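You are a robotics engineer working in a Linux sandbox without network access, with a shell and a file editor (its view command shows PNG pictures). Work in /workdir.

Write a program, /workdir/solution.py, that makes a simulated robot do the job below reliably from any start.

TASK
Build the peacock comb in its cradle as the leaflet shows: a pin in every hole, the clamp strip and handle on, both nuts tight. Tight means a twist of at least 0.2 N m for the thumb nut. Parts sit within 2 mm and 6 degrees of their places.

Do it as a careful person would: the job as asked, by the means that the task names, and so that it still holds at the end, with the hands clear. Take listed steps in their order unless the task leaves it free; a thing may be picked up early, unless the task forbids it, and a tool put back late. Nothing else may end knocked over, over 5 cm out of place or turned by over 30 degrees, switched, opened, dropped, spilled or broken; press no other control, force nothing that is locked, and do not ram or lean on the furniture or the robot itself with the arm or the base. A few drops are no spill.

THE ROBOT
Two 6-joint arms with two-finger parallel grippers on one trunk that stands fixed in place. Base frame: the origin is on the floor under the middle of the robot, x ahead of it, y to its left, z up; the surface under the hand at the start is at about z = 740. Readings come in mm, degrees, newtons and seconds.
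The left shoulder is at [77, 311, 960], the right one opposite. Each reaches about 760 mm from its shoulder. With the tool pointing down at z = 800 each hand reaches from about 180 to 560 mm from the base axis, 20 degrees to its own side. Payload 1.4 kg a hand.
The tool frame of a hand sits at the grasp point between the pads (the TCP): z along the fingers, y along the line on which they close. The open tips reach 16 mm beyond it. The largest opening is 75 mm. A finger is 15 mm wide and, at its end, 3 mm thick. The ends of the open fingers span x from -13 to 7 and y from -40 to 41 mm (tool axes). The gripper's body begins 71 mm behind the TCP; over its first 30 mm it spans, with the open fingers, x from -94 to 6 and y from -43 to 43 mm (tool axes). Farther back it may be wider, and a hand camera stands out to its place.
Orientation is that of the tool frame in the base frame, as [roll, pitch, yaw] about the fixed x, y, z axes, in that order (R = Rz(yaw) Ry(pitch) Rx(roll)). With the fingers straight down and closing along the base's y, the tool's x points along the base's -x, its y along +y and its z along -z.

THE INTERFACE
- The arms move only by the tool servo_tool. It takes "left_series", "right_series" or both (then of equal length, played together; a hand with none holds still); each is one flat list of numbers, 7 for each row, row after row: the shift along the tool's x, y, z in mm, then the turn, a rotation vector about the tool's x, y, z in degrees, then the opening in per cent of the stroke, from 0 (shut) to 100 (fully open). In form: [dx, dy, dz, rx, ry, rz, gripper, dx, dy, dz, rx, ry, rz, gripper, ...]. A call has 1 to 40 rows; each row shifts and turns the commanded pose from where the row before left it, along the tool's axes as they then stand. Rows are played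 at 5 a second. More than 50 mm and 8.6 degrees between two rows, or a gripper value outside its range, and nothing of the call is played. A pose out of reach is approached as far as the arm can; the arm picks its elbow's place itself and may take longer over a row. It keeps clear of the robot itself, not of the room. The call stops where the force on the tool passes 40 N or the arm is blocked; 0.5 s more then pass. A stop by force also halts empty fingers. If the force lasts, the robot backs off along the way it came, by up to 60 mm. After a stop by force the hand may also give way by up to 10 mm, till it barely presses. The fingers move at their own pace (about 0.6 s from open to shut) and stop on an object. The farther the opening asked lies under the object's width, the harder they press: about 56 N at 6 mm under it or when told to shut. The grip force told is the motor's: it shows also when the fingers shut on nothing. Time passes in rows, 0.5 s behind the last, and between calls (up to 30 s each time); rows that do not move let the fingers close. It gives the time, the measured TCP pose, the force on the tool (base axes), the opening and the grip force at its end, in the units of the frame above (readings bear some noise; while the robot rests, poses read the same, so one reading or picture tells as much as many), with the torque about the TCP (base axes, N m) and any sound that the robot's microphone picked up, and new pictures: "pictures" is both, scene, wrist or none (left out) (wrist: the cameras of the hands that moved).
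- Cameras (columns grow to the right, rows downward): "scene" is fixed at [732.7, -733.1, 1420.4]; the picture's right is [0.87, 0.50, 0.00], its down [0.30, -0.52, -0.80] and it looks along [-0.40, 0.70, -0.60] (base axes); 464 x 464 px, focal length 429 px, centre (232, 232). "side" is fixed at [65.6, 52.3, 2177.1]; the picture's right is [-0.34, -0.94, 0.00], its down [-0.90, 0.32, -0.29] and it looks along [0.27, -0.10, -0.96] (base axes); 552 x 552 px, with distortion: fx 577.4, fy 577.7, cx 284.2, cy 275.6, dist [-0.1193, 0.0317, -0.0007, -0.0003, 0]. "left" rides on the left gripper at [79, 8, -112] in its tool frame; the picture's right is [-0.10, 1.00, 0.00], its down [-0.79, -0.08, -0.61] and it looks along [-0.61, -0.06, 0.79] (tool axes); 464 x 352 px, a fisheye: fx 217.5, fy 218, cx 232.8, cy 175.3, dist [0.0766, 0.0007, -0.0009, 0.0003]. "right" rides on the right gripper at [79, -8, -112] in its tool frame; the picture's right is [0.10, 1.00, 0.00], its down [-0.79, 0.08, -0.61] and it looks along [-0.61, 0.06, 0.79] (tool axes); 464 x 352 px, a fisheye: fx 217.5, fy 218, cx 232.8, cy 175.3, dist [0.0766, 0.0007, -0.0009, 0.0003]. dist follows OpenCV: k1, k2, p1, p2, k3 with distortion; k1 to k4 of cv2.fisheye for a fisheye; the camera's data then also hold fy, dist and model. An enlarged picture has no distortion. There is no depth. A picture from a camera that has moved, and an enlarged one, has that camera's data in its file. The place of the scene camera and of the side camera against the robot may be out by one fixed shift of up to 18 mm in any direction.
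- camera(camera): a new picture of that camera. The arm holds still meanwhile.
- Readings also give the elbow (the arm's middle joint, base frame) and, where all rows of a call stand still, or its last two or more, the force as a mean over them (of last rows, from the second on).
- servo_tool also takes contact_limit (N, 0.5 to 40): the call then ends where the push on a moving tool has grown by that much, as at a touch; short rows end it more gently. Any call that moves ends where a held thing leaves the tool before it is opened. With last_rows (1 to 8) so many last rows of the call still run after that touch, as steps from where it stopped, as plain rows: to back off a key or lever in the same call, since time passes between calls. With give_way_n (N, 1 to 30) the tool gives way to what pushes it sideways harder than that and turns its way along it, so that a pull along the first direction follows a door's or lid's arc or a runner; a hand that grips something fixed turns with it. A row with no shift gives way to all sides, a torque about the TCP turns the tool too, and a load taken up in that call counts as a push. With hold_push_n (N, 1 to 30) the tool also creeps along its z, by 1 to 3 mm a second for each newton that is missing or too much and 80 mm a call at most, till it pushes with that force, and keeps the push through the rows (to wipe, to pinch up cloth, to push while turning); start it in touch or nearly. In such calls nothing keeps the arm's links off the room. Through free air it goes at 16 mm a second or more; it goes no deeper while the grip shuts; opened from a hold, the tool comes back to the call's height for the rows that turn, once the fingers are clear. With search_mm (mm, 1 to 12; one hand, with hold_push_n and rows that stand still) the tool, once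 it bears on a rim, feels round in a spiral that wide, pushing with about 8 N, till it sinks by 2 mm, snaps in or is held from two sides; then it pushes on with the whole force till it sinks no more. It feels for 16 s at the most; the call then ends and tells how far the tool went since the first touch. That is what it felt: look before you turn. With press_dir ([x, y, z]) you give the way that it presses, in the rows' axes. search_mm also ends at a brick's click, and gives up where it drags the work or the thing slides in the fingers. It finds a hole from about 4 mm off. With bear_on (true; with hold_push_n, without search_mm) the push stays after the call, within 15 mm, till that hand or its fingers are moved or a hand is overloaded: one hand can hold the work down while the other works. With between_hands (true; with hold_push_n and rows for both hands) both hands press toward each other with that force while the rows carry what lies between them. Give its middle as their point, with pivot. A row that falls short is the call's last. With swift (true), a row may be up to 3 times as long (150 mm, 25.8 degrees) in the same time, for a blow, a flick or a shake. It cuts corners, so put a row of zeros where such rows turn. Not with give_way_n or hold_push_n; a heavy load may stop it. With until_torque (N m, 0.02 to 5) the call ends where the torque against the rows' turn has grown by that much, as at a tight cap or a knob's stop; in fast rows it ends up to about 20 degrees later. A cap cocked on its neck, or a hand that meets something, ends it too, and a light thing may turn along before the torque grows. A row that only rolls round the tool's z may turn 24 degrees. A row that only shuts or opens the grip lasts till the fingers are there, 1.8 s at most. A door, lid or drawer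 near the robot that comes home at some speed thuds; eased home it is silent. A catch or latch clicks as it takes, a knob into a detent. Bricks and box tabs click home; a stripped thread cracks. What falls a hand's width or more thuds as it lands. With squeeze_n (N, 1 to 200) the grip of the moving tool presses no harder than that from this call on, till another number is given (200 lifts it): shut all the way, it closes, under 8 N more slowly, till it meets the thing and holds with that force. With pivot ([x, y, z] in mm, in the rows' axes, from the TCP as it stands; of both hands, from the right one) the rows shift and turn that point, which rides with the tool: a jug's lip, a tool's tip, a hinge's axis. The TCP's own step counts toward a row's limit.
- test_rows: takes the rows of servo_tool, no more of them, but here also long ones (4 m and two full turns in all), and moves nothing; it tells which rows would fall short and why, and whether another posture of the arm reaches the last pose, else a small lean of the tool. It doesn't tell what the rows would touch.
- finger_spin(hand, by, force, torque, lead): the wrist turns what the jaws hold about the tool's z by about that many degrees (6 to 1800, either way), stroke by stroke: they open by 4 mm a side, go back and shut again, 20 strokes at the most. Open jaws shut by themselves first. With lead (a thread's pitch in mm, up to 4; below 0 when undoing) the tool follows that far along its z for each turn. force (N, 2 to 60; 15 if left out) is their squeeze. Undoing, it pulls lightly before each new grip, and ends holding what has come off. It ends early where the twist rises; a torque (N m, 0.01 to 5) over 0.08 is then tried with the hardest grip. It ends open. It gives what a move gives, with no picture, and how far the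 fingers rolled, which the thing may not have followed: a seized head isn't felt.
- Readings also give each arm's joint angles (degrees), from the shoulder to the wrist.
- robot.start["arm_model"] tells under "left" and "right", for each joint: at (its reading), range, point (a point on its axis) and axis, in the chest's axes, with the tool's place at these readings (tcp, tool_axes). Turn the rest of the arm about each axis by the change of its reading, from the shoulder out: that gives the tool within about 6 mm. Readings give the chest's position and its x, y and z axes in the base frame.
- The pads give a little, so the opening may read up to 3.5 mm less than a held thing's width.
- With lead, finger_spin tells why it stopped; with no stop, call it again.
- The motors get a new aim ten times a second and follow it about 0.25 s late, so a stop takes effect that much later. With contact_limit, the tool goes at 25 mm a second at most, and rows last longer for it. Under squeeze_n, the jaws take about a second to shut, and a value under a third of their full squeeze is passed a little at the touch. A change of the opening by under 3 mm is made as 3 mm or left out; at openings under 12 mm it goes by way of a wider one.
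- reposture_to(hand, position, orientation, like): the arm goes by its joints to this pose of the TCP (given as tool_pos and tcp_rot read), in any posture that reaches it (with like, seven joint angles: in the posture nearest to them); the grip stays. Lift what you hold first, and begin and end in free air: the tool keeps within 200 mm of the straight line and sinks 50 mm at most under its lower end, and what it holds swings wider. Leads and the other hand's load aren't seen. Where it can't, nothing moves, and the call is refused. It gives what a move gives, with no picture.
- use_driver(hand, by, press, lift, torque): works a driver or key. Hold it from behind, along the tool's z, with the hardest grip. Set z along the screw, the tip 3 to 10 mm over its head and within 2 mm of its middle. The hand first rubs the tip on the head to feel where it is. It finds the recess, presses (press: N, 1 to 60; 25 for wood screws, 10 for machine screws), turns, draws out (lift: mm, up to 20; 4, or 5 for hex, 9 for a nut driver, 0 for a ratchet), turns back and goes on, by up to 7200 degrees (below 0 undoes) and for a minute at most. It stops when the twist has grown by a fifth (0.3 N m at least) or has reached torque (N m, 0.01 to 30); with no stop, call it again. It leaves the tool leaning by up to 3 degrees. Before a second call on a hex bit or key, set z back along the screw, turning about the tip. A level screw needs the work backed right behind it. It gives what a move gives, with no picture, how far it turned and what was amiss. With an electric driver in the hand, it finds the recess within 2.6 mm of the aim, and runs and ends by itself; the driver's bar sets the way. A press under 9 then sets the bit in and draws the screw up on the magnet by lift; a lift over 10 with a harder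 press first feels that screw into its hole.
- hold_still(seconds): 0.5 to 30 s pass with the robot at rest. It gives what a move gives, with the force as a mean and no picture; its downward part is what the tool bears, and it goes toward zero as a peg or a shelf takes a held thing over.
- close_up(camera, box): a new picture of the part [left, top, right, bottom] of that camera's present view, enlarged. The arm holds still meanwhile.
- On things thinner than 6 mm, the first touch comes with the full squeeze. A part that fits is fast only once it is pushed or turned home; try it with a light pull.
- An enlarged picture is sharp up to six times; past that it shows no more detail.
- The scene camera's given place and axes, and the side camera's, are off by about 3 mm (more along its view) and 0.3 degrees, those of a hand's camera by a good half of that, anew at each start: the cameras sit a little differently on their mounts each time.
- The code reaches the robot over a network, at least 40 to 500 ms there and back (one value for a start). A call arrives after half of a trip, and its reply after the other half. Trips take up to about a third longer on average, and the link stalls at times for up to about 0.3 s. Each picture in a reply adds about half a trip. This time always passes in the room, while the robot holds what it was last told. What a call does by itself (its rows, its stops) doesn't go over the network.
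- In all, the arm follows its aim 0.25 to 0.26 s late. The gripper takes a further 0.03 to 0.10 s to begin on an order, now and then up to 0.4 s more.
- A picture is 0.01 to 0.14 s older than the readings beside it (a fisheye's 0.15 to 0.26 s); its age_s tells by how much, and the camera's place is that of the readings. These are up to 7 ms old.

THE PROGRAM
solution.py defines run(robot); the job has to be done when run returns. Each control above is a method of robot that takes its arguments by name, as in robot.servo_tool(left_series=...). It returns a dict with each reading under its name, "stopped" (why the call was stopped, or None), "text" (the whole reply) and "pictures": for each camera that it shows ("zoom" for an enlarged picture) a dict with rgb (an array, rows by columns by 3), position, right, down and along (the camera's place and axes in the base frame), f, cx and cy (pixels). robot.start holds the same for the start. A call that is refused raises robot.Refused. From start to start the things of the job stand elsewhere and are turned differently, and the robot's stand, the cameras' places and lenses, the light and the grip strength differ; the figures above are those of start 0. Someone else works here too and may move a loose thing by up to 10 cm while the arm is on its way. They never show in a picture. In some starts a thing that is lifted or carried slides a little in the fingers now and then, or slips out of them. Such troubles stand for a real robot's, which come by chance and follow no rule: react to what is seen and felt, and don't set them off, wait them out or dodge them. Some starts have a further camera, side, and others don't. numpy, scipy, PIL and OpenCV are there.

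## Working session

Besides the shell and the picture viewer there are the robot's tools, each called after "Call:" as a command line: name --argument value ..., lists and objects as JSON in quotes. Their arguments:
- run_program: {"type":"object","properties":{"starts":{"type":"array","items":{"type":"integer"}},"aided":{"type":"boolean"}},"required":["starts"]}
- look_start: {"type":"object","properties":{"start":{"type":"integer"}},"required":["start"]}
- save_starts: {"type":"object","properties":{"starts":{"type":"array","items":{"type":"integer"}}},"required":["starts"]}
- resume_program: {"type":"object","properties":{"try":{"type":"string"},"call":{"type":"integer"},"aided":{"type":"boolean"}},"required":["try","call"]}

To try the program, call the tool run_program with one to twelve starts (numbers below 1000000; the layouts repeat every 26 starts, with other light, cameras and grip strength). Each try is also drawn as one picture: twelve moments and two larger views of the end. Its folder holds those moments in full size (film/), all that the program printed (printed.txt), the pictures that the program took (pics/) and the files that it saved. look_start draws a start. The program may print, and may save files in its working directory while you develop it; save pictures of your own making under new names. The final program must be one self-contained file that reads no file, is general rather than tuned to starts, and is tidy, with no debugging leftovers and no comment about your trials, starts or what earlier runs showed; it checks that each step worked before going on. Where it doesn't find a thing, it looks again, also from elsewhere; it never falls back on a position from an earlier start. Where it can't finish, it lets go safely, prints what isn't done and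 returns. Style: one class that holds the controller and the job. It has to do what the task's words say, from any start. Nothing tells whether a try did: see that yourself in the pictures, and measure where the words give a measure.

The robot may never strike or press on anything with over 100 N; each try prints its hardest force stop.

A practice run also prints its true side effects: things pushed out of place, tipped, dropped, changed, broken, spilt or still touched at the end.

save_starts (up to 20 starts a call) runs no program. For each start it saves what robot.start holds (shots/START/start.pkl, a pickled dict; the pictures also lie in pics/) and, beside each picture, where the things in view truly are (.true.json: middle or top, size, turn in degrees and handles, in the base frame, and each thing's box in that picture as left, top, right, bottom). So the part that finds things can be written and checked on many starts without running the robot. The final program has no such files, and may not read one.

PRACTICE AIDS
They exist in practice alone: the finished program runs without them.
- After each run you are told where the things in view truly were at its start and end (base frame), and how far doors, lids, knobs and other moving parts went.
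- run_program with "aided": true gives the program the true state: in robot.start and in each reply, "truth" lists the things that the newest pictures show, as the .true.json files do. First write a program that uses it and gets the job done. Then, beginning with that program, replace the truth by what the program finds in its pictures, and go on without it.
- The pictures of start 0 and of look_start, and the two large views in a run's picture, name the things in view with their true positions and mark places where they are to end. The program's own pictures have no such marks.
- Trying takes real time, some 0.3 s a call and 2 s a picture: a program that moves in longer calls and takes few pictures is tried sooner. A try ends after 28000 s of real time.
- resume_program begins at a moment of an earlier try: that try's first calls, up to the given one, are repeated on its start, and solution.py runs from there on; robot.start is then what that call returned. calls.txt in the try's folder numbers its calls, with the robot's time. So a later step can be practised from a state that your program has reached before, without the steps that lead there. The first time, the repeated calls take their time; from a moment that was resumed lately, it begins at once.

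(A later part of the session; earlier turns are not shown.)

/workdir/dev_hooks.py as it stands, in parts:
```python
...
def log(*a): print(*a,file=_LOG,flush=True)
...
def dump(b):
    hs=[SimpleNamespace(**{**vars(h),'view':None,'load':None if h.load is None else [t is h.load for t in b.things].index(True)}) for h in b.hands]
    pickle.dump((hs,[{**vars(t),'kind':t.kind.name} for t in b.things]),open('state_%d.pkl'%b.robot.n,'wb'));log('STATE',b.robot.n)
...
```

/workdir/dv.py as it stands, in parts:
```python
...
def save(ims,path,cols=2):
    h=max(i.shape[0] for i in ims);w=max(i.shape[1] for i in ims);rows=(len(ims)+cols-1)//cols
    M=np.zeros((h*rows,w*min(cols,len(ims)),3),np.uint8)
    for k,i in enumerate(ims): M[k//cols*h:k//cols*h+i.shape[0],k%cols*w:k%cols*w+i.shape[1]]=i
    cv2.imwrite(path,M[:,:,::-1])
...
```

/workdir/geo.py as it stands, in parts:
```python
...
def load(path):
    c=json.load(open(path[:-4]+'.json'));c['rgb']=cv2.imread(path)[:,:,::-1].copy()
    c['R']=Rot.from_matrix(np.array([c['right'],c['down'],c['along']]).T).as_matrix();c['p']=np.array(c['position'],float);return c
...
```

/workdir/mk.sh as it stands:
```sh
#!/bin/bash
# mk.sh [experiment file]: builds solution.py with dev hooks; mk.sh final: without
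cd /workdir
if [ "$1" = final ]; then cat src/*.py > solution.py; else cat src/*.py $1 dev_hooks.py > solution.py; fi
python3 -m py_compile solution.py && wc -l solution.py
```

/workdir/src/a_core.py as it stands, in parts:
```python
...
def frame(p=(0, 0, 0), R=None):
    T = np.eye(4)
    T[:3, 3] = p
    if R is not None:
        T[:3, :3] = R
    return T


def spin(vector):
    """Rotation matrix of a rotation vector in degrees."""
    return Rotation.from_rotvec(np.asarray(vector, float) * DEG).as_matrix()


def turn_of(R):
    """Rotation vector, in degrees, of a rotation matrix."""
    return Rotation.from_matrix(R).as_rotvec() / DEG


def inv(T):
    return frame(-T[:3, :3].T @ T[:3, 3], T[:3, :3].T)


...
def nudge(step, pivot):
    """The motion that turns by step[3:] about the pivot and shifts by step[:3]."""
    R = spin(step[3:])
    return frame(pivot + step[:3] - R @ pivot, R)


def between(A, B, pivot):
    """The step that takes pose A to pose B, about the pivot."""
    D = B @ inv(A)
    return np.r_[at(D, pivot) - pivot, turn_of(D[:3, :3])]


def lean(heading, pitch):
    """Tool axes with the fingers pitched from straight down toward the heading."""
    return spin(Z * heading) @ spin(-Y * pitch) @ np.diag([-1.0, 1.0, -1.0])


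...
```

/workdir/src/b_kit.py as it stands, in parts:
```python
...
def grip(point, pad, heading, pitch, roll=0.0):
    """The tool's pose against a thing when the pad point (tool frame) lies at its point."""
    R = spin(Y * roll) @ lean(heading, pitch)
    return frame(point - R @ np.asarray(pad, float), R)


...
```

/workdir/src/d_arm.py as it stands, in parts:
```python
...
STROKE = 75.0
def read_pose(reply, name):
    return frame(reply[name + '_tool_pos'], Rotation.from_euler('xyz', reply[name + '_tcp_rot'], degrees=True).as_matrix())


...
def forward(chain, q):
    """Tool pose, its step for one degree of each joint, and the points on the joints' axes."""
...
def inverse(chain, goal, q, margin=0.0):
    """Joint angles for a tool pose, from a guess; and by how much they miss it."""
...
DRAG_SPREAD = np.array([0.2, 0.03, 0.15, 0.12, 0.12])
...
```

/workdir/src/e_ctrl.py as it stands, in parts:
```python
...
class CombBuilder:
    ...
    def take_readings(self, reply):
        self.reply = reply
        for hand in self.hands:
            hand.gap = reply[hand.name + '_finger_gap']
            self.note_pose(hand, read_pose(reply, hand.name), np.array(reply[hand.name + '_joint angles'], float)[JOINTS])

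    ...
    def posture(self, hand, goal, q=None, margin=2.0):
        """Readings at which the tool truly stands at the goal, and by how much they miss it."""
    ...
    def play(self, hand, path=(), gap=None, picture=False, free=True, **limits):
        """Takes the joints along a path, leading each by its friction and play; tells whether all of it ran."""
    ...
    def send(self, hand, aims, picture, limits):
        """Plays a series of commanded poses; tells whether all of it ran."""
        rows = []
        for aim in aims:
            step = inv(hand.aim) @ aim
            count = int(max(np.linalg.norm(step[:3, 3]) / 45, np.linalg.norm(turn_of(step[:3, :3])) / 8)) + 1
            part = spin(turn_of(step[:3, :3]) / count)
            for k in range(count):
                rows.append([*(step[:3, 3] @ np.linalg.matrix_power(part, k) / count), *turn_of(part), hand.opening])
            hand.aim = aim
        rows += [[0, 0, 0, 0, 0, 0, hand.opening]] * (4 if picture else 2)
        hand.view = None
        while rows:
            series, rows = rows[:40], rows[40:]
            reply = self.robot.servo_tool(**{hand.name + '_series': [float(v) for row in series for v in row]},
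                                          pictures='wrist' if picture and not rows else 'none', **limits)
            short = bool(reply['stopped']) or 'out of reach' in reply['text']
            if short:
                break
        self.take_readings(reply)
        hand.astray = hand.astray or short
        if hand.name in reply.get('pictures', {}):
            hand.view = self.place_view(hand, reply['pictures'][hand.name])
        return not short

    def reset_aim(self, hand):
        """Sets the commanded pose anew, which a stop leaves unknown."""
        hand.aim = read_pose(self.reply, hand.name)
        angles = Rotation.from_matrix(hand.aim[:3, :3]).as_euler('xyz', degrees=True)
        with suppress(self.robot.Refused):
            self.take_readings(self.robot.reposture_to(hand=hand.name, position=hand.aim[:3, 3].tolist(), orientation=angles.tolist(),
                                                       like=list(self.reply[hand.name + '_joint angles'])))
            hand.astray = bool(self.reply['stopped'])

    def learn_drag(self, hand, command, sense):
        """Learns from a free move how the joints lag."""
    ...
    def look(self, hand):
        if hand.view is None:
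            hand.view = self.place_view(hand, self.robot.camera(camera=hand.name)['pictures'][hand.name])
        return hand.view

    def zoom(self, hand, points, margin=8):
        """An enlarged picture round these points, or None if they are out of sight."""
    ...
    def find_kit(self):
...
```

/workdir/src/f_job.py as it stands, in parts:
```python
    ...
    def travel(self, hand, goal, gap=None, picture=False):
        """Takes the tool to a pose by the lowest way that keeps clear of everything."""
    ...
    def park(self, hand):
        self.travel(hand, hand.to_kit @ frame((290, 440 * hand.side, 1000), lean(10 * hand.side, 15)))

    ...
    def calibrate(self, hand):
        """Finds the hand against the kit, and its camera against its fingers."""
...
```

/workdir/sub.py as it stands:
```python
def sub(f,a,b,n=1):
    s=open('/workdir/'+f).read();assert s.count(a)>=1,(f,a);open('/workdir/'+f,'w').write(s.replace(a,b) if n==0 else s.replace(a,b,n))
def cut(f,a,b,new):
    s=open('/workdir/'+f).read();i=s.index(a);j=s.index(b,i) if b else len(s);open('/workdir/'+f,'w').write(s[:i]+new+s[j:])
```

```bash
cd /workdir && cat > exp/e9.py <<'EOF'


def run(robot):
    b=CombBuilder(robot);b.find_kit();h=b.hands[0]
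    def rd(tag): log(tag,robot.n,'t%.1f'%b.reply['time_s'],between(h.aim,read_pose(b.reply,'left'),h.aim[:3,3]),'lag',inverse(h.chain,h.aim,h.q)[0]-h.q)
    def rows(r,n,calls):
        for _ in range(calls):
            b.take_readings(robot.servo_tool(left_series=(r+[100])*n))
            for _ in range(n): h.aim=h.aim@frame(r[:3],spin(r[3:]))
    def repost(T):
        h.aim=T
        b.take_readings(robot.reposture_to(hand='left',position=T[:3,3].tolist(),orientation=Rotation.from_matrix(T[:3,:3]).as_euler('xyz',degrees=True).tolist(),like=list(b.reply['left_joint angles'])))
    T=frame((0,108,940))@grip(Z*10,(1,0,11.5),-20,28)
    b.travel(h,T);rd('start')
    rows([0.04,0,0,0,0,0.04],40,8);rd('small')
    rows([-0.04,0,0,0,0,-0.04],40,8);rd('back')
    axis=np.array([0,108,0.])
    def arc(a0,a1):
        q=h.q;path=[]
        for a in np.linspace(a0,a1,27)[1:]:
            q=b.posture(h,nudge(np.r_[0,0,0,0,0,a],axis)@T,q)[0];path.append(q)
        return path
    b.play(h,arc(0,65),free=False)
    for k in range(14):
        b.play(h,arc(65,-65),free=False);b.play(h,arc(-65,65),free=False);rd('stroke')
    repost(h.aim);rd('repost')
    for k in range(3):
        b.play(h,arc(65,-65),free=False);b.play(h,arc(-65,65),free=False);rd('stroke')
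    for j in (1,2):
      for s in (1,1,1,1,1,1,-1,-1,-1,-1,-1,-1,-1,-1):
        q=h.q;repost(forward(h.chain,inverse(h.chain,h.aim,h.q)[0]+np.eye(6)[j]*0.4*s)[0]);log('moved',h.q-q,end='') if 0 else rd('rp %d %d moved %s'%(j,s,h.q-q))
EOF
./mk.sh exp/e9.py
```

```text
1095 solution.py
```

Call:
run_program --starts '[0]'

```text
start 0: the program ran to its end; ended at 418 s after 81 calls; force stops 0; side effects: none; picture: runs/021_start0/film.png
truly, at the start (base frame, mm): comb pin middle [531.0, 180.0, 788.0], turned -90.0 degrees; comb pin middle [531.0, 222.0, 788.0], turned -90.0 degrees; comb pin middle [531.0, 264.0, 788.0], turned -90.0 degrees; comb pin middle [531.0, 306.0, 788.0], turned -90.0 degrees; comb pin middle [531.0, -220.0, 788.0], turned -90.0 degrees; comb pin middle [531.0, -262.0, 788.0], turned -90.0 degrees; comb pin middle [531.0, -304.0, 788.0], turned -90.0 degrees; comb pin middle [531.0, -346.0, 788.0], turned -90.0 degrees; clamp strip middle [406.0, 180.0, 765.0], turned -90.0 degrees; comb handle middle [406.0, -220.0, 775.0], turned -90.0 degrees; thumb nut middle [428.0, -66.0, 760.0], turned 125.0 degrees; thumb nut middle [456.0, -192.0, 760.0], turned -65.0 degrees
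truly, at the end (base frame, mm): comb pin middle [531.0, 180.0, 788.0], turned -90.0 degrees; comb pin middle [531.0, 222.0, 788.0], turned -90.0 degrees; comb pin middle [531.0, 264.0, 788.0], turned -90.0 degrees; comb pin middle [531.0, 306.0, 788.0], turned -90.0 degrees; comb pin middle [531.0, -220.0, 788.0], turned -90.0 degrees; comb pin middle [531.0, -262.0, 788.0], turned -90.0 degrees; comb pin middle [531.0, -304.0, 788.0], turned -90.0 degrees; comb pin middle [531.0, -346.0, 788.0], turned -90.0 degrees; clamp strip middle [406.0, 180.0, 765.0], turned -90.0 degrees; comb handle middle [406.0, -220.0, 775.0], turned -90.0 degrees; thumb nut middle [428.0, -66.0, 760.0], turned 125.0 degrees; thumb nut middle [456.0, -192.0, 760.0], turned -65.0 degrees; comb bar middle [511.0, -20.0, 821.0], turned -90.0 degrees; kit board middle [481.0, -20.0, 773.0], turned -90.0 degrees; leaflet middle [774.0, 61.0, 873.0], turned -90.0 degrees
```

```bash
cd /workdir && grep -v "^#" runs/021_start0/dev.txt | sed 's/  */ /g' | cut -c1-170
```

```text
start 1 t7.8 [-3.06 2.1 2.5 0.06 0.34 -0.26] lag [ 0.12 0.63 -0.35 -0.58 0.26 0.28]
small 9 t78.4 [ 9.39 -4.75 8.47 -0.5 0.03 0.68] lag [ 0.14 -2.7 6.17 -3.33 0.18 -0.68]
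back 17 t149.1 [ 0.14 -0.9 1.8 0.52 -0.47 -0.68] lag [-0.27 0.04 0.28 -0.12 -0.37 0.7 ]
stroke 20 t169.6 [-0.2 -0.63 3.58 -0.7 -0.23 -0.37] lag [ 0.12 1.41 -1.91 1.24 0.61 0.42]
stroke 22 t183.1 [-0.6 0.17 3.08 -0.6 0.03 -0.33] lag [ 0.16 1.32 -1.82 1. 0.59 0.43]
stroke 24 t196.7 [-0.8 0.17 2.38 -0.64 -0.16 -0.33] lag [ 0.15 2.74 -4.79 2.76 0.6 0.43]
stroke 26 t210.4 [-1.3 1.27 1.28 -0.66 -0.03 -0.38] lag [ 0.25 3.38 -6.26 3.48 0.66 0.54]
stroke 28 t224.0 [-2.2 1.77 1.08 -0.58 -0.1 -0.28] lag [ 0.21 4.07 -7.62 4.08 0.54 0.38]
stroke 30 t237.8 [-2.9 2.47 -9.32 -0.18 0.95 -0.19] lag [ 0.3 3.97 -9.71 5.22 0.73 0.37]
stroke 32 t251.4 [-3.6 2.47 -0.52 -0.67 0.1 -0.53] lag [ 0.28 5.33 -10.34 5.54 0.81 0.68]
stroke 34 t265.2 [-5. 3.08 -0.82 -0.54 0.1 -0.48] lag [ 0.21 6.2 -12.07 6.31 0.65 0.58]
stroke 36 t278.9 [-4. 3.38 -1.42 -0.8 0.1 -0.18] lag [ 0.36 6.05 -11.91 6.35 0.84 0.37]
stroke 38 t292.5 [-5.9 3.48 -2.92 -0.48 0.17 -0.53] lag [ 0.2 6.85 -13.74 7.23 0.65 0.64]
stroke 40 t306.1 [-6.2 3.58 -3.72 -0.42 0.23 -0.28] lag [ 0.16 6.8 -13.83 7.16 0.55 0.34]
stroke 42 t319.7 [-6.3 4.38 -3.42 -0.73 0.04 -0.38] lag [ 0.32 7.82 -15.67 8.4 0.81 0.56]
stroke 44 t333.4 [-6.9 3.98 -4.22 -0.63 0.3 -0.33] lag [ 0.25 7.61 -15.44 8.11 0.82 0.45]
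stroke 46 t347.0 [-6.9 4.68 -4.52 -0.76 0.3 -0.28] lag [ 0.35 8.01 -16.23 8.61 0.93 0.47]
repost 47 t348.2 [ 0.8 0.38 4.08 -0.83 -0.23 -0.12] lag [0.29 0.46 0.09 0.14 0.69 0.26]
stroke 49 t361.9 [-0.1 0.17 3.68 -0.56 -0.23 -0.23] lag [ 0.17 1.52 -2.12 1.28 0.5 0.35]
stroke 51 t375.4 [-0.1 1.07 2.78 -0.85 -0.09 -0.37] lag [ 0.35 2.8 -4.81 2.86 0.84 0.63]
stroke 53 t389.3 [-1. 1.97 2.58 -0.64 -0.16 -0.23] lag [ 0.3 3.44 -6.09 3.35 0.56 0.45]
rp 1 1 moved [ 0.09 2.44 -4.38 2.19 0.03 0.01] 54 t390.4 [ 0.51 0.27 4.47 -0.67 -0.31 -0.28] lag [ 0.22 1.38 -1.68 1.14 0.53 0.44]
rp 1 1 moved [ 0.01 0.11 2.23 -1.06 -0.03 0. ] 55 t391.4 [-0.66 0.76 -3.04 -0.27 0.45 -0.29] lag [ 0.21 1.67 -3.9 2.19 0.56 0.44]
rp 1 1 moved [-0.01 1.09 -2.13 1.26 -0.01 0.29] 56 t392.5 [-0.32 0.53 0.35 -0.49 0.24 -0.04] lag [ 0.21 0.96 -1.74 0.92 0.57 0.15]
rp 1 1 moved [ 0.1 0.07 0.84 -0.42 0.06 0.02] 57 t393.5 [-1.05 0.09 -0.46 -0.4 0.22 -0.09] lag [ 0.11 1.28 -2.54 1.31 0.51 0.13]
rp 1 1 moved [ 0.01 0.33 -1.32 0.63 0.05 0.01] 58 t394.5 [-0.26 -0.27 6.03 -0.76 -0.45 -0.09] lag [ 0.11 1.33 -1.2 0.67 0.46 0.12]
rp 1 1 moved [-0.06 0.06 1.76 -0.92 0.02 -0.03] 59 t395.5 [-0.55 0.57 1.21 -0.46 0.05 -0.05] lag [ 0.16 1.65 -2.92 1.56 0.44 0.15]
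rp 1 -1 moved [ 0.02 0.21 -2.46 1.15 -0.02 -0.04] 60 t396.6 [ 0.55 -0.37 6.83 -0.82 -0.51 -0.14] lag [ 0.14 1.03 -0.44 0.4 0.47 0.18]
rp 1 -1 moved [-0.03 0.8 -0.19 0.31 0. 0.03] 61 t397.6 [-0.24 0.38 -2.95 -0.17 0.61 -0.05] lag [ 0.17 -0.18 -0.23 0.09 0.47 0.15]
rp 1 -1 moved [ 0.05 -0.51 1.47 -0.74 0.23 -0.03] 62 t398.7 [-0.7 0.92 -8.34 0.36 1.01 -0.11] lag [ 0.12 -0.08 -1.68 0.82 0.24 0.18]
rp 1 -1 moved [ 0.01 -0.12 -2.71 1.29 -0.03 0.04] 63 t399.7 [ 0.46 0.04 1.18 -0.28 0. -0.08] lag [ 0.11 -0.36 1.02 -0.47 0.26 0.14]
rp 1 -1 moved [ 0. -0.27 2.31 -0.89 0.04 -0.03] 64 t400.7 [ -1.27 1.15 -10.31 0.6 1.38 -0.1 ] lag [ 0.11 -0.5 -1.28 0.41 0.23 0.17]
rp 1 -1 moved [-0.01 -0.46 -0.42 0.11 -0.04 0.04] 65 t401.7 [-0.67 0.75 -7.9 0.34 1.08 -0.04] lag [ 0.12 -0.45 -0.84 0.29 0.26 0.13]
rp 1 -1 moved [ 0.04 -0.08 -1.07 0.5 0.12 -0.03] 66 t402.8 [-0.25 0.54 -5.88 0.3 0.71 -0.13] lag [ 0.08 -0.77 0.22 -0.21 0.14 0.16]
rp 1 -1 moved [-0.01 -0.61 0.65 -0.35 -0.05 0.02] 67 t403.8 [-0.21 0.52 -6.87 0.33 0.86 -0.08] lag [ 0.1 -0.56 -0.4 0.13 0.2 0.14]
rp 2 1 moved [ 0.02 -0.56 1.96 -0.74 0.04 0.04] 68 t404.8 [-0.99 0.84 -8.94 0.46 1.03 -0.04] lag [ 0.07 -0.02 -1.94 0.86 0.16 0.11]
rp 2 1 moved [-0.01 0.6 -2.84 1.65 -0. -0.01] 69 t405.8 [ 0.03 0.35 0.19 -0.02 0.23 -0.03] lag [ 0.09 -0.61 1.29 -0.78 0.16 0.12]
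rp 2 1 moved [ 0.03 -0.51 2.84 -1.14 0.02 -0.02] 70 t406.9 [-1.24 0.86 -6.2 0.39 0.86 -0.09] lag [ 0.06 -0.1 -1.14 0.35 0.14 0.14]
rp 2 1 moved [-0.04 -0.36 1.71 -0.92 -0.06 -0.05] 71 t407.9 [-0.79 0.86 -8.78 0.34 0.97 -0.15] lag [ 0.1 0.24 -2.43 1.26 0.2 0.18]
rp 2 1 moved [-0.02 -0.24 -0.43 0.49 0.04 0.04] 72 t408.9 [-0.53 1.05 -3.08 0.09 0.43 -0.04] lag [ 0.12 0.48 -1.59 0.77 0.16 0.14]
rp 2 1 moved [ 0.01 0.11 -0.88 0.55 -0.02 -0. ] 73 t409.9 [ 0.24 0.44 1.72 -0.23 -0.04 -0.04] lag [ 0.11 0.37 -0.31 0.21 0.18 0.14]
rp 2 -1 moved [ 0.02 0.19 -1.34 0.54 0.04 -0.01] 74 t410.9 [ 0.27 0.35 4.22 -0.29 -0.28 -0.08] lag [ 0.09 0.18 0.62 -0.33 0.14 0.16]
rp 2 -1 moved [ 0.05 -0.63 3. -2.05 -0.01 0.02] 75 t412.0 [ 0.12 -0.04 -5.18 0.07 0.39 -0.09] lag [ 0.05 0.8 -2.75 1.71 0.15 0.13]
rp 2 -1 moved [-0.05 0.63 -4.21 2.04 -0.01 0. ] 76 t413.0 [ 1.17 -0.14 6.21 -0.49 -0.56 -0.02] lag [ 0.1 0.18 1.04 -0.33 0.16 0.13]
rp 2 -1 moved [ 0.01 0.08 0.44 -0.44 -0.01 -0.04] 77 t414.0 [ 0.84 -0.05 1.79 -0.29 -0.22 -0.12] lag [0.09 0.1 0.2 0.11 0.17 0.17]
rp 2 -1 moved [-0.03 -0.01 0.3 -0.19 0.01 0.01] 78 t415.0 [ 0.21 0.63 -1.34 -0.03 0.19 -0.07] lag [ 0.12 0.1 -0.48 0.29 0.15 0.16]
rp 2 -1 moved [ 0.02 -0.27 0.96 -0.69 -0. 0.02] 79 t416.1 [-0.2 0.61 -5.07 0.17 0.53 -0.07] lag [ 0.09 0.35 -1.82 0.97 0.15 0.14]
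rp 2 -1 moved [ 0.04 0.16 -3.14 1.26 -0. -0.01] 80 t417.1 [ 0.71 -0.32 5.8 -0.49 -0.56 -0.12] lag [ 0.06 0.2 0.91 -0.28 0.16 0.15]
rp 2 -1 moved [-0.06 0.58 -1.15 0.63 -0.04 0.04] 81 t418.1 [ 0.22 0.44 3.75 -0.28 -0.22 -0.02] lag [ 0.12 -0.37 1.63 -0.89 0.2 0.11]
```

```bash
cd /workdir && cat > exp/e9.py <<'EOF'


def run(robot):
    b=CombBuilder(robot);b.find_kit();h=b.hands[0]
    def rows(r,n,calls):
        T=read_pose(b.reply,'left');A=T.copy()
        for _ in range(calls):
            b.take_readings(robot.servo_tool(left_series=(list(r)+[100])*n))
            for _ in range(n): A=A@frame(r[:3],spin(r[3:]))
        N=read_pose(b.reply,'left')
        D=inv(T)@N;E=inv(T)@A
        log(r,n*calls,'got',D[:3,3],turn_of(D[:3,:3]),'want',E[:3,3],turn_of(E[:3,:3]))
    b.travel(h,h.to_kit@frame((330,400,900),lean(10,15)))
    rows([0,-1,0,0,0,0],10,1)
    for s in (0.04,0.06,0.09,0.14,0.16,0.24,0.26,0.44):
        rows([0,-s,0,0,0,0],40,2)
    rows([0,1,0,0,0,0],20,1)
    for s in (0.04,0.06,0.14,0.26):
        rows([0.,s,0,0,0,0.2],40,1);rows([0.,s,0,0,0,-0.2],40,1)
    rows([0,1,0,0,0,0.5],10,1)
    for s in (0.014,0.026,0.14,0.16):
        rows([0,0,0,0,0,s],40,3)
    for k in range(3):
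        rows([0.,0.3,0,0,0,-4],20,1);rows([0.,0.3,0,0,0,4],20,1)
EOF
./mk.sh exp/e9.py
```

```text
1088 solution.py
```

Call:
run_program --starts '[0]'

```text
start 0: the program ran to its end; ended at 364 s after 46 calls; force stops 0; side effects: none; picture: runs/022_start0/film.png
truly, at the start (base frame, mm): comb pin middle [531.0, 180.0, 788.0], turned -90.0 degrees; comb pin middle [531.0, 222.0, 788.0], turned -90.0 degrees; comb pin middle [531.0, 264.0, 788.0], turned -90.0 degrees; comb pin middle [531.0, 306.0, 788.0], turned -90.0 degrees; comb pin middle [531.0, -220.0, 788.0], turned -90.0 degrees; comb pin middle [531.0, -262.0, 788.0], turned -90.0 degrees; comb pin middle [531.0, -304.0, 788.0], turned -90.0 degrees; comb pin middle [531.0, -346.0, 788.0], turned -90.0 degrees; clamp strip middle [406.0, 180.0, 765.0], turned -90.0 degrees; comb handle middle [406.0, -220.0, 775.0], turned -90.0 degrees; thumb nut middle [428.0, -66.0, 760.0], turned 125.0 degrees; thumb nut middle [456.0, -192.0, 760.0], turned -65.0 degrees
truly, at the end (base frame, mm): comb pin middle [531.0, 180.0, 788.0], turned -90.0 degrees; comb pin middle [531.0, 222.0, 788.0], turned -90.0 degrees; comb pin middle [531.0, 264.0, 788.0], turned -90.0 degrees; comb pin middle [531.0, 306.0, 788.0], turned -90.0 degrees; comb pin middle [531.0, -220.0, 788.0], turned -90.0 degrees; comb pin middle [531.0, -262.0, 788.0], turned -90.0 degrees; comb pin middle [531.0, -304.0, 788.0], turned -90.0 degrees; comb pin middle [531.0, -346.0, 788.0], turned -90.0 degrees; clamp strip middle [406.0, 180.0, 765.0], turned -90.0 degrees; comb handle middle [406.0, -220.0, 775.0], turned -90.0 degrees; thumb nut middle [428.0, -66.0, 760.0], turned 125.0 degrees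; thumb nut middle [456.0, -192.0, 760.0], turned -65.0 degrees; comb bar middle [511.0, -20.0, 821.0], turned -90.0 degrees; kit board middle [481.0, -20.0, 773.0], turned -90.0 degrees
```

```bash
cd /workdir && grep -v "^#" runs/022_start0/dev.txt | sed 's/  */ /g' | cut -c1-170
```

```text
[0, -1, 0, 0, 0, 0] 10 got [ 0.25 -11.05 0.64] [0.43 0.1 0.1 ] want [ -0. -10. -0.] [0. 0. 0.]
[0, -0.04, 0, 0, 0, 0] 80 got [ 0.39 -0.44 -0. ] [ 0.1 -0. -0. ] want [-0. -3.2 0. ] [0. 0. 0.]
[0, -0.06, 0, 0, 0, 0] 80 got [-0.62 -8.22 0.23] [ 0.3 -0.2 0. ] want [ 0. -4.8 0. ] [0. 0. 0.]
[0, -0.09, 0, 0, 0, 0] 80 got [-0.74 -8.24 0.2 ] [ 0. -0.1 0. ] want [-0. -7.2 0. ] [0. 0. 0.]
[0, -0.14, 0, 0, 0, 0] 80 got [ 0.04 -8.61 0.1 ] [ 0.1 0.1 -0. ] want [ -0. -11.2 -0. ] [0. 0. 0.]
[0, -0.16, 0, 0, 0, 0] 80 got [ 0.65 -15.4 0.03] [0. 0. 0.] want [ 0. -12.8 -0. ] [0. 0. 0.]
[0, -0.24, 0, 0, 0, 0] 80 got [ 0.41 -16.05 -0.1 ] [-0.1 0. 0. ] want [ 0. -19.2 0. ] [0. 0. 0.]
[0, -0.26, 0, 0, 0, 0] 80 got [ 1.5 -23.77 -0.23] [-0. -0.2 0. ] want [ -0. -20.8 -0. ] [0. 0. 0.]
[0, -0.44, 0, 0, 0, 0] 80 got [ -1.08 -32.4 -0.44] [-0. -0.4 0. ] want [ 0. -35.2 0. ] [0. 0. 0.]
[0, 1, 0, 0, 0, 0] 20 got [-3.13 19.03 0.88] [-0.84 0.1 -0.48] want [ 0. 20. 0.] [0. 0. 0.]
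[0.0, 0.04, 0, 0, 0, 0.2] 40 got [0.33 2.39 0.11] [ 0.19 -0.02 7.31] want [-0.11 1.59 -0. ] [0. 0. 8.]
[0.0, 0.04, 0, 0, 0, -0.2] 40 got [ 0.22 -1.7 0.09] [-0.18 0.12 -6.25] want [0.11 1.59 0. ] [ 0. -0. -8.]
[0.0, 0.06, 0, 0, 0, 0.2] 40 got [-0.14 4.13 0.06] [ 0.1 -0.03 6.35] want [-0.16 2.39 -0. ] [-0. 0. 8.]
[0.0, 0.06, 0, 0, 0, -0.2] 40 got [0.26 3.81 0.16] [-0.16 0.03 -6.54] want [ 0.16 2.39 -0. ] [-0. 0. -8.]
[0.0, 0.14, 0, 0, 0, 0.2] 40 got [-0.35 5.02 -0.08] [0.11 0.06 6.74] want [-0.38 5.58 -0. ] [0. 0. 8.]
[0.0, 0.14, 0, 0, 0, -0.2] 40 got [0.05 3.39 0.42] [-0.1 0.04 -6.74] want [ 0.38 5.58 -0. ] [ 0. 0. -8.]
[0.0, 0.26, 0, 0, 0, 0.2] 40 got [-0.7 10.84 -0.06] [0.02 0.05 6.84] want [-0.71 10.37 -0. ] [-0. 0. 8.]
[0.0, 0.26, 0, 0, 0, -0.2] 40 got [ 1.07 12.66 0.08] [ 0.21 0.04 -6.74] want [ 0.71 10.37 0. ] [-0. -0. -8.]
[0, 1, 0, 0, 0, 0.5] 10 got [-0.24 9.5 -0.44] [-0.29 -0.06 3.95] want [-0.39 9.99 -0. ] [ 0. -0. 5.]
[0, 0, 0, 0, 0, 0.014] 120 got [ 0.06 1.22 -0.09] [ 0.22 -0.02 0.77] want [0. 0. 0.] [-0. -0. 1.68]
[0, 0, 0, 0, 0, 0.026] 120 got [-0.26 0.8 -0.32] [ 0.07 -0.02 3.47] want [0. 0. 0.] [-0. 0. 3.12]
[0, 0, 0, 0, 0, 0.14] 120 got [ 1.39 -0.82 0.82] [ 0.28 0.07 16.77] want [0. 0. 0.] [ 0. -0. 16.8]
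[0, 0, 0, 0, 0, 0.16] 120 got [-1.07 0.41 0.01] [ 0.18 0.11 19.56] want [0. 0. 0.] [ 0. 0. 19.2]
[0.0, 0.3, 0, 0, 0, -4] 20 got [3.64 4.03 0.14] [ -0.59 0.03 -78.8 ] want [ 3.4 4.35 -0. ] [ 0. -0. -80.]
[0.0, 0.3, 0, 0, 0, 4] 20 got [-3.36 3.33 -0.45] [ 0.71 -0.04 78.68] want [-3.4 4.35 0. ] [-0. -0. 80.]
[0.0, 0.3, 0, 0, 0, -4] 20 got [ 3.23 5.84 -0.69] [ -0.54 -0.4 -78.75] want [3.4 4.35 0. ] [ -0. -0. -80.]
[0.0, 0.3, 0, 0, 0, 4] 20 got [-0.75 4.01 1.31] [ 0.61 0.39 78.44] want [-3.4 4.35 0. ] [ 0. 0. 80.]
[0.0, 0.3, 0, 0, 0, -4] 20 got [ 3.36 6.05 -2.14] [ -0.7 -0.41 -78.23] want [ 3.4 4.35 -0. ] [ -0. 0. -80.]
[0.0, 0.3, 0, 0, 0, 4] 20 got [-3.05 4.19 1.32] [ 0.77 0.33 78.21] want [-3.4 4.35 0. ] [-0. 0. 80.]
```

```bash
cd /workdir && python3 - <<'EOF'
from sub import *
cut('src/e_ctrl.py','''        for aim in aims:
            step = inv(hand.aim) @ aim''','''        rows += [[0, 0, 0''','''        for aim in aims:
            step = inv(hand.aim) @ aim
            for left in range(int(max(np.linalg.norm(step[:3, 3]) / 45, np.linalg.norm(turn_of(step[:3, :3])) / 8)) + 1, 0, -1):
                # The robot takes rows in tenths of a mm and hundredths of a degree.
                step = inv(hand.aim) @ aim
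                shift, turn = np.round(step[:3, 3] / left, 1), np.round(turn_of(step[:3, :3]) / left, 2)
                rows.append([*shift, *turn, hand.opening])
                hand.aim = hand.aim @ frame(shift, spin(turn))
''')
sub('src/e_ctrl.py','''            hand.astray = bool(self.reply['stopped'])
''','''            hand.astray = bool(self.reply['stopped'])
        hand.drag_cov[:, 0, 0] += DRAG_SPREAD[0] ** 2
''')
EOF
cat > exp/e10.py <<'EOF'


def run(robot):
    b=CombBuilder(robot);b.find_kit()
    for hand in b.hands: b.park(hand)
    views=[]
    for hand in b.hands:
        b.calibrate(hand)
        for y in (100,300):
            b.travel(hand,frame((-200,y*hand.side,930),lean(0,-10)),STROKE,True)
            v=b.look(hand);views.append(SimpleNamespace(**{**vars(v),'hidden':[(abs(s.solids[0].points[:,1]).min()*2,P) for s,P in v.hidden],'maps':{}}))
    pics={}
    for c in ('scene','side'):
        if c in robot.start['pictures']: pics[c]=robot.camera(camera=c)['pictures'][c]
    pickle.dump((views,pics,b.hands[0].to_kit),open('survey.pkl','wb'));dump(b)
EOF
./mk.sh exp/e10.py
```

```text
1081 solution.py
```

Call:
run_program --starts '[1,4,5,8]'

```text
start 1: the program ran to its end; ended at 45 s after 16 calls; force stops 0; side effects: none; picture: runs/023_start1/film.png
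truly, at the start (base frame, mm): comb pin middle [531.0, 180.0, 788.0], turned -90.0 degrees; comb pin middle [531.0, 222.0, 788.0], turned -90.0 degrees; comb pin middle [531.0, 264.0, 788.0], turned -90.0 degrees; comb pin middle [531.0, 306.0, 788.0], turned -90.0 degrees; comb pin middle [531.0, -220.0, 788.0], turned -90.0 degrees; comb pin middle [531.0, -262.0, 788.0], turned -90.0 degrees; comb pin middle [531.0, -304.0, 788.0], turned -90.0 degrees; comb pin middle [531.0, -346.0, 788.0], turned -90.0 degrees; clamp strip middle [406.0, 180.0, 765.0], turned -90.0 degrees; comb handle middle [450.0, -450.0, 760.0], turned -8.0 degrees; thumb nut middle [336.0, 202.0, 760.0], turned 86.0 degrees; thumb nut middle [495.0, -203.0, 760.0], turned -40.0 degrees
truly, at the end (base frame, mm): comb pin middle [531.0, 180.0, 788.0], turned -90.0 degrees; comb pin middle [531.0, 222.0, 788.0], turned -90.0 degrees; comb pin middle [531.0, 264.0, 788.0], turned -90.0 degrees; comb pin middle [531.0, 306.0, 788.0], turned -90.0 degrees; comb pin middle [531.0, -220.0, 788.0], turned -90.0 degrees; comb pin middle [531.0, -262.0, 788.0], turned -90.0 degrees; comb pin middle [531.0, -304.0, 788.0], turned -90.0 degrees; comb pin middle [531.0, -346.0, 788.0], turned -90.0 degrees; clamp strip middle [406.0, 180.0, 765.0], turned -90.0 degrees; comb handle middle [450.0, -450.0, 760.0], turned -8.0 degrees; thumb nut middle [336.0, 202.0, 760.0], turned 86.0 degrees; thumb nut middle [495.0, -203.0, 760.0], turned -40.0 degrees; comb bar middle [511.0, -20.0, 821.0], turned -90.0 degrees; kit board middle [481.0, -20.0, 773.0], turned -90.0 degrees

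start 4: the program ran to its end; ended at 46 s after 16 calls; force stops 0; side effects: none; picture: runs/023_start4/film.png
truly, at the start (base frame, mm): comb pin middle [531.0, 180.0, 788.0], turned -90.0 degrees; comb pin middle [531.0, 222.0, 788.0], turned -90.0 degrees; comb pin middle [531.0, 264.0, 788.0], turned -90.0 degrees; comb pin middle [531.0, 306.0, 788.0], turned -90.0 degrees; comb pin middle [531.0, -220.0, 788.0], turned -90.0 degrees; comb pin middle [531.0, -262.0, 788.0], turned -90.0 degrees; comb pin middle [531.0, -304.0, 788.0], turned -90.0 degrees; comb pin middle [531.0, -346.0, 788.0], turned -90.0 degrees; clamp strip middle [406.0, 180.0, 765.0], turned -90.0 degrees; comb handle middle [406.0, -220.0, 775.0], turned -90.0 degrees; thumb nut middle [466.0, -125.0, 760.0], turned 28.0 degrees; thumb nut middle [321.0, -119.0, 752.0], turned 163.0 degrees
truly, at the end (base frame, mm): comb pin middle [531.0, 180.0, 788.0], turned -90.0 degrees; comb pin middle [531.0, 222.0, 788.0], turned -90.0 degrees; comb pin middle [531.0, 264.0, 788.0], turned -90.0 degrees; comb pin middle [531.0, 306.0, 788.0], turned -90.0 degrees; comb pin middle [531.0, -220.0, 788.0], turned -90.0 degrees; comb pin middle [531.0, -262.0, 788.0], turned -90.0 degrees; comb pin middle [531.0, -304.0, 788.0], turned -90.0 degrees; comb pin middle [531.0, -346.0, 788.0], turned -90.0 degrees; clamp strip middle [406.0, 180.0, 765.0], turned -90.0 degrees; comb handle middle [406.0, -220.0, 775.0], turned -90.0 degrees; thumb nut middle [466.0, -125.0, 760.0], turned 28.0 degrees; thumb nut middle [321.0, -119.0, 752.0], turned 163.0 degrees; comb bar middle [511.0, -20.0, 821.0], turned -90.0 degrees; kit board middle [481.0, -20.0, 773.0],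 turned -90.0 degrees

start 5: the program ran to its end; ended at 54 s after 16 calls; force stops 0; side effects: none; picture: runs/023_start5/film.png
truly, at the start (base frame, mm): comb pin middle [531.0, 130.0, 788.0], turned -90.0 degrees; comb pin middle [531.0, 172.0, 788.0], turned -90.0 degrees; comb pin middle [531.0, 214.0, 788.0], turned -90.0 degrees; comb pin middle [531.0, 256.0, 788.0], turned -90.0 degrees; comb pin middle [531.0, -270.0, 788.0], turned -90.0 degrees; comb pin middle [531.0, -312.0, 788.0], turned -90.0 degrees; comb pin middle [531.0, -354.0, 788.0], turned -90.0 degrees; comb pin middle [531.0, -396.0, 788.0], turned -90.0 degrees; clamp strip middle [406.0, 130.0, 765.0], turned -90.0 degrees; comb handle middle [336.0, -291.0, 770.0], turned -109.0 degrees; thumb nut middle [315.0, 63.0, 753.0], turned 90.0 degrees; thumb nut middle [469.0, 118.0, 760.0], turned -108.0 degrees; comb bar middle [511.0, -70.0, 821.0], turned -90.0 degrees; kit board middle [481.0, -70.0, 773.0], turned -90.0 degrees
truly, at the end (base frame, mm): comb pin middle [531.0, 130.0, 788.0], turned -90.0 degrees; comb pin middle [531.0, 172.0, 788.0], turned -90.0 degrees; comb pin middle [531.0, 214.0, 788.0], turned -90.0 degrees; comb pin middle [531.0, 256.0, 788.0], turned -90.0 degrees; comb pin middle [531.0, -270.0, 788.0], turned -90.0 degrees; comb pin middle [531.0, -312.0, 788.0], turned -90.0 degrees; comb pin middle [531.0, -354.0, 788.0], turned -90.0 degrees; comb pin middle [531.0, -396.0, 788.0], turned -90.0 degrees; clamp strip middle [406.0, 130.0, 765.0], turned -90.0 degrees; comb handle middle [336.0, -291.0, 770.0], turned -109.0 degrees; thumb nut middle [315.0, 63.0, 753.0], turned 90.0 degrees; thumb nut middle [469.0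, 118.0, 760.0], turned -108.0 degrees; comb bar middle [511.0, -70.0, 821.0], turned -90.0 degrees; kit board middle [481.0, -70.0, 773.0], turned -90.0 degrees

start 8: the program ran to its end; ended at 38 s after 12 calls; force stops 0; side effects: none; picture: runs/023_start8/film.png
truly, at the start (base frame, mm): comb pin middle [531.0, 230.0, 788.0], turned -90.0 degrees; comb pin middle [531.0, 272.0, 788.0], turned -90.0 degrees; comb pin middle [531.0, 314.0, 788.0], turned -90.0 degrees; comb pin middle [531.0, 356.0, 788.0], turned -90.0 degrees; comb pin middle [531.0, -170.0, 788.0], turned -90.0 degrees; comb pin middle [531.0, -212.0, 788.0], turned -90.0 degrees; comb pin middle [531.0, -254.0, 788.0], turned -90.0 degrees; comb pin middle [531.0, -296.0, 788.0], turned -90.0 degrees; clamp strip middle [406.0, 230.0, 765.0], turned -90.0 degrees; comb handle middle [387.0, -286.0, 775.0], turned -127.0 degrees; thumb nut middle [466.0, -29.0, 760.0], turned 74.0 degrees; thumb nut middle [320.0, 8.0, 751.0], turned 31.0 degrees
truly, at the end (base frame, mm): comb pin middle [531.0, 230.0, 788.0], turned -90.0 degrees; comb pin middle [531.0, 272.0, 788.0], turned -90.0 degrees; comb pin middle [531.0, 314.0, 788.0], turned -90.0 degrees; comb pin middle [531.0, 356.0, 788.0], turned -90.0 degrees; comb pin middle [531.0, -170.0, 788.0], turned -90.0 degrees; comb pin middle [531.0, -212.0, 788.0], turned -90.0 degrees; comb pin middle [531.0, -254.0, 788.0], turned -90.0 degrees; comb pin middle [531.0, -296.0, 788.0], turned -90.0 degrees; clamp strip middle [406.0, 230.0, 765.0], turned -90.0 degrees; comb handle middle [387.0, -286.0, 775.0], turned -127.0 degrees; thumb nut middle [466.0, -29.0, 760.0], turned 74.0 degrees; thumb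 nut middle [320.0, 8.0, 751.0], turned 31.0 degrees; comb bar middle [511.0, 30.0, 821.0], turned -90.0 degrees; kit board middle [481.0, 30.0, 773.0], turned -90.0 degrees
Traceback (most recent call last):
  File "solution.py", line 1079, in run
    try: _run(_Counter(robot))
         ~~~~^^^^^^^^^^^^^^^^^
  File "solution.py", line 1006, in run
    b.travel(hand,frame((-200,y*hand.side,930),lean(0,-10)),STROKE,True)
    ~~~~~~~~^^^^^^^^^^^^^^^^^^^^^^^^^^^^^^^^^^^^^^^^^^^^^^^^^^^^^^^^^^^^
  File "solution.py", line 853, in travel
    raise Unfinished('a place is out of reach')
<run_path>.Unfinished: a place is out of reach
```

```bash
cd /workdir && python3 - <<'EOF'
exec(open('dv.py').read())
ims=[]
for s in (1,5):
    views,pics,K=pickle.load(open('runs/023_start%d/survey.pkl'%s,'rb'))
    ims+=[v.rgb.astype(np.uint8) for v in views]
save(ims,'tmp/a.png',4)
EOF
grep -h "look#\|fingers" runs/023_start[15]/dev.txt | sed 's/  */ /g'
```

```text
 look#3 l wide [ 2.47 5.79 -0.24 -0.1 -0.77 0.64] found 0.69 n 693 
 look#4 l wide [ 0.16 0.58 -2.54 0.31 0.01 0.16] found 0.63 n 671 
 look#5 l zoom [-0.16 -0.02 -0.22 0.02 0.01 -0.01] found 0.92 n 41 UNSURE
 look#6 l zoom [ 0.03 -0.04 0.12 0. 0.05 0.02] found 0.72 n 145 
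fingers [ 1.52 -0.94 -1.63 -0. -0.24 -0.02] 0.49998435895543814
 look#7 l wide [ 1.31 -0.03 -0.65 -0.01 -0.3 0.17] found 0.66 n 590 
 look#8 l wide [ 0.42 0.49 0.81 -0.48 -0.1 0.3 ] found 0.71 n 425 
 look#9 r wide [ 1.8 10.26 -0.68 0.71 -1.94 -0.46] found 0.71 n 743 
 look#10 r wide [ 0.78 -0.82 -1.3 -0.08 -0.04 -0.04] found 0.67 n 682 
 look#11 r zoom [ 0.29 -0.04 0.18 0. 0.06 0.03] found 0.65 n 107 
 look#12 r zoom [-0.12 -0.01 -0.24 -0.01 0.01 -0. ] found 0.94 n 61 
fingers [ 0.65 -0.51 -4.29 -0.23 -0.38 0.09] 0.5221704385783232
 look#13 r wide [ 1.43 0.4 -0.24 0.09 -0.21 -0.08] found 0.66 n 574 
 look#14 r wide [-0.08 -0.48 -0.4 0.3 -0.07 -0.24] found 0.70 n 454 
 look#3 l wide [ 4.25 -3.89 4.73 0.28 -2.79 0.77] found 0.55 n 591 
 look#4 l wide [-2.53 0.44 -4.17 -0.01 -1.07 -0.03] found 0.59 n 615 
 look#5 l zoom [-0.23 -0.01 -0.29 0.03 0.02 -0.02] found 0.90 n 46 UNSURE
 look#6 l zoom [-0.27 -0.02 -0.02 0. 0.02 0. ] found 0.66 n 188 
fingers [-1.66 1.11 -0.23 -0.02 -0.16 0.02] 0.5088078721563764
 look#7 l wide [ 1.27 -1.43 -0.37 -0.23 -0.32 -0.02] found 0.64 n 562 
 look#8 l wide [-2.63 0.06 -0.07 -0.34 0.16 0.08] found 0.63 n 461 
 look#9 r wide [ 2.33 2.79 4.21 -0.51 -1.5 -1.07] found 0.67 n 817 
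 look#10 r wide [ 0.54 -1.07 -0.07 -0.17 -0.08 -0.07] found 0.64 n 748 
 look#11 r zoom [-0.08 0.02 0.29 0.05 -0.01 0.02] found 0.46 n 61 
 look#12 r zoom [-0.15 0.25 -0.26 0.02 0. 0.03] found 0.68 n 122 
fingers [-1.01 -0.45 2.63 0.01 -0.11 0.01] 0.47201380832763135
 look#13 r wide [ 3.47 2.03 0.44 0.08 -0.52 0.08] found 0.68 n 491 
 look#14 r wide [-1.23 -0.24 -0.05 0.54 0.07 -0.21] found 0.67 n 418 
```

View /workdir/tmp/a.png

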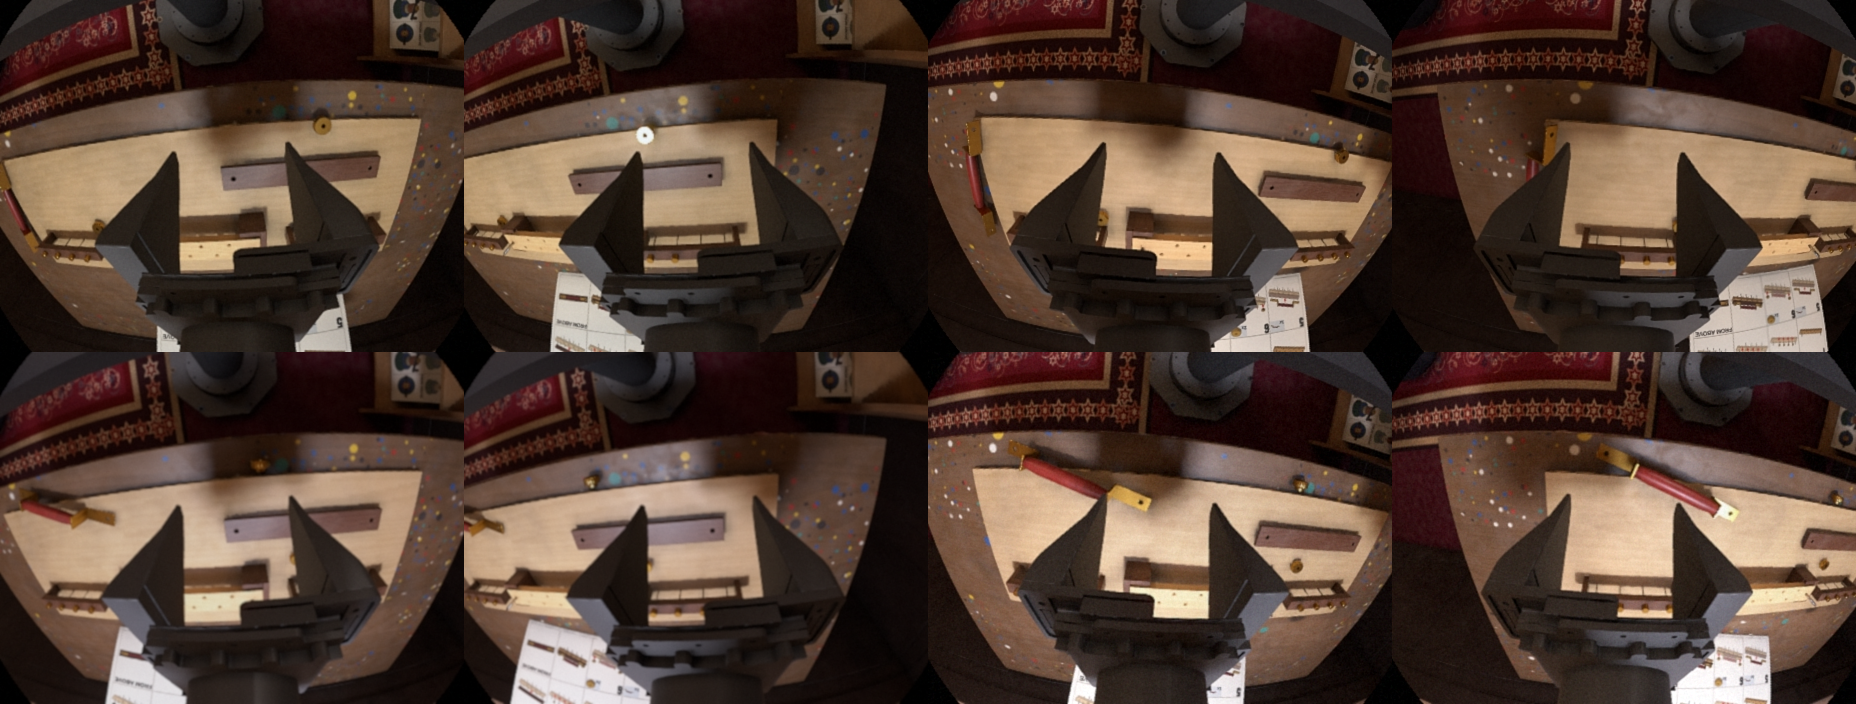

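```bash
cd /workdir && cat > exp/e10.py <<'EOF'


def run(robot):
    b=CombBuilder(robot);b.find_kit()
    for hand in b.hands: b.park(hand)
    def keep(v): return v and SimpleNamespace(**{**vars(v),'rgb':v.rgb.astype(np.uint8),'smooth':None,'hidden':[(abs(s.solids[0].points[:,1]).min()*2,P) for s,P in v.hidden],'maps':{}})
    for hand in b.hands:
        b.calibrate(hand)
        b.travel(hand,frame((-190,190*hand.side,1000),lean(-8*hand.side,16)),STROKE,True)
    for hand in b.hands: hand.view=None
    views=[keep(b.look(h)) for h in b.hands]
    tr={(t['name'],tuple(t['centre'])):t for t in robot.start['truth'] if t['name'] in('thumb nut','comb handle','clamp strip')}
    y0=[t for t in robot.start['truth'] if t['name']=='clamp strip'][0]['centre'][1]-200
    zooms=[]
    for t in tr.values():
        if t['name']=='clamp strip': continue
        c=np.array(t['centre'])-(511,y0,0);d=spin(Z*t['yaw'])@X*t['size'][0]/2
        zooms.append((t,c,[keep(b.zoom(h,[c+d,c-d,c+Z*20,c-Z*20])) for h in b.hands]))
    pickle.dump((views,zooms),open('survey.pkl','wb'));dump(b)
EOF
./mk.sh exp/e10.py; python3 -c "
import pickle;s=pickle.load(open('/workdir/shots/0/start.pkl','rb'));print(s.keys())" | cut -c1-600
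```

```text
1085 solution.py
dict_keys(['stopped', 'text', 'time_s', 'left_tool_pos', 'left_tcp_rot', 'left_ft_force', 'left_moment', 'left_finger_gap', 'left_grasp_force', 'left_joint angles', 'left_elbow', 'right_tool_pos', 'right_tcp_rot', 'right_ft_force', 'right_moment', 'right_finger_gap', 'right_grasp_force', 'right_joint angles', 'right_elbow', 'chest position', 'chest axes', 'pictures', 'arm_model'])
```

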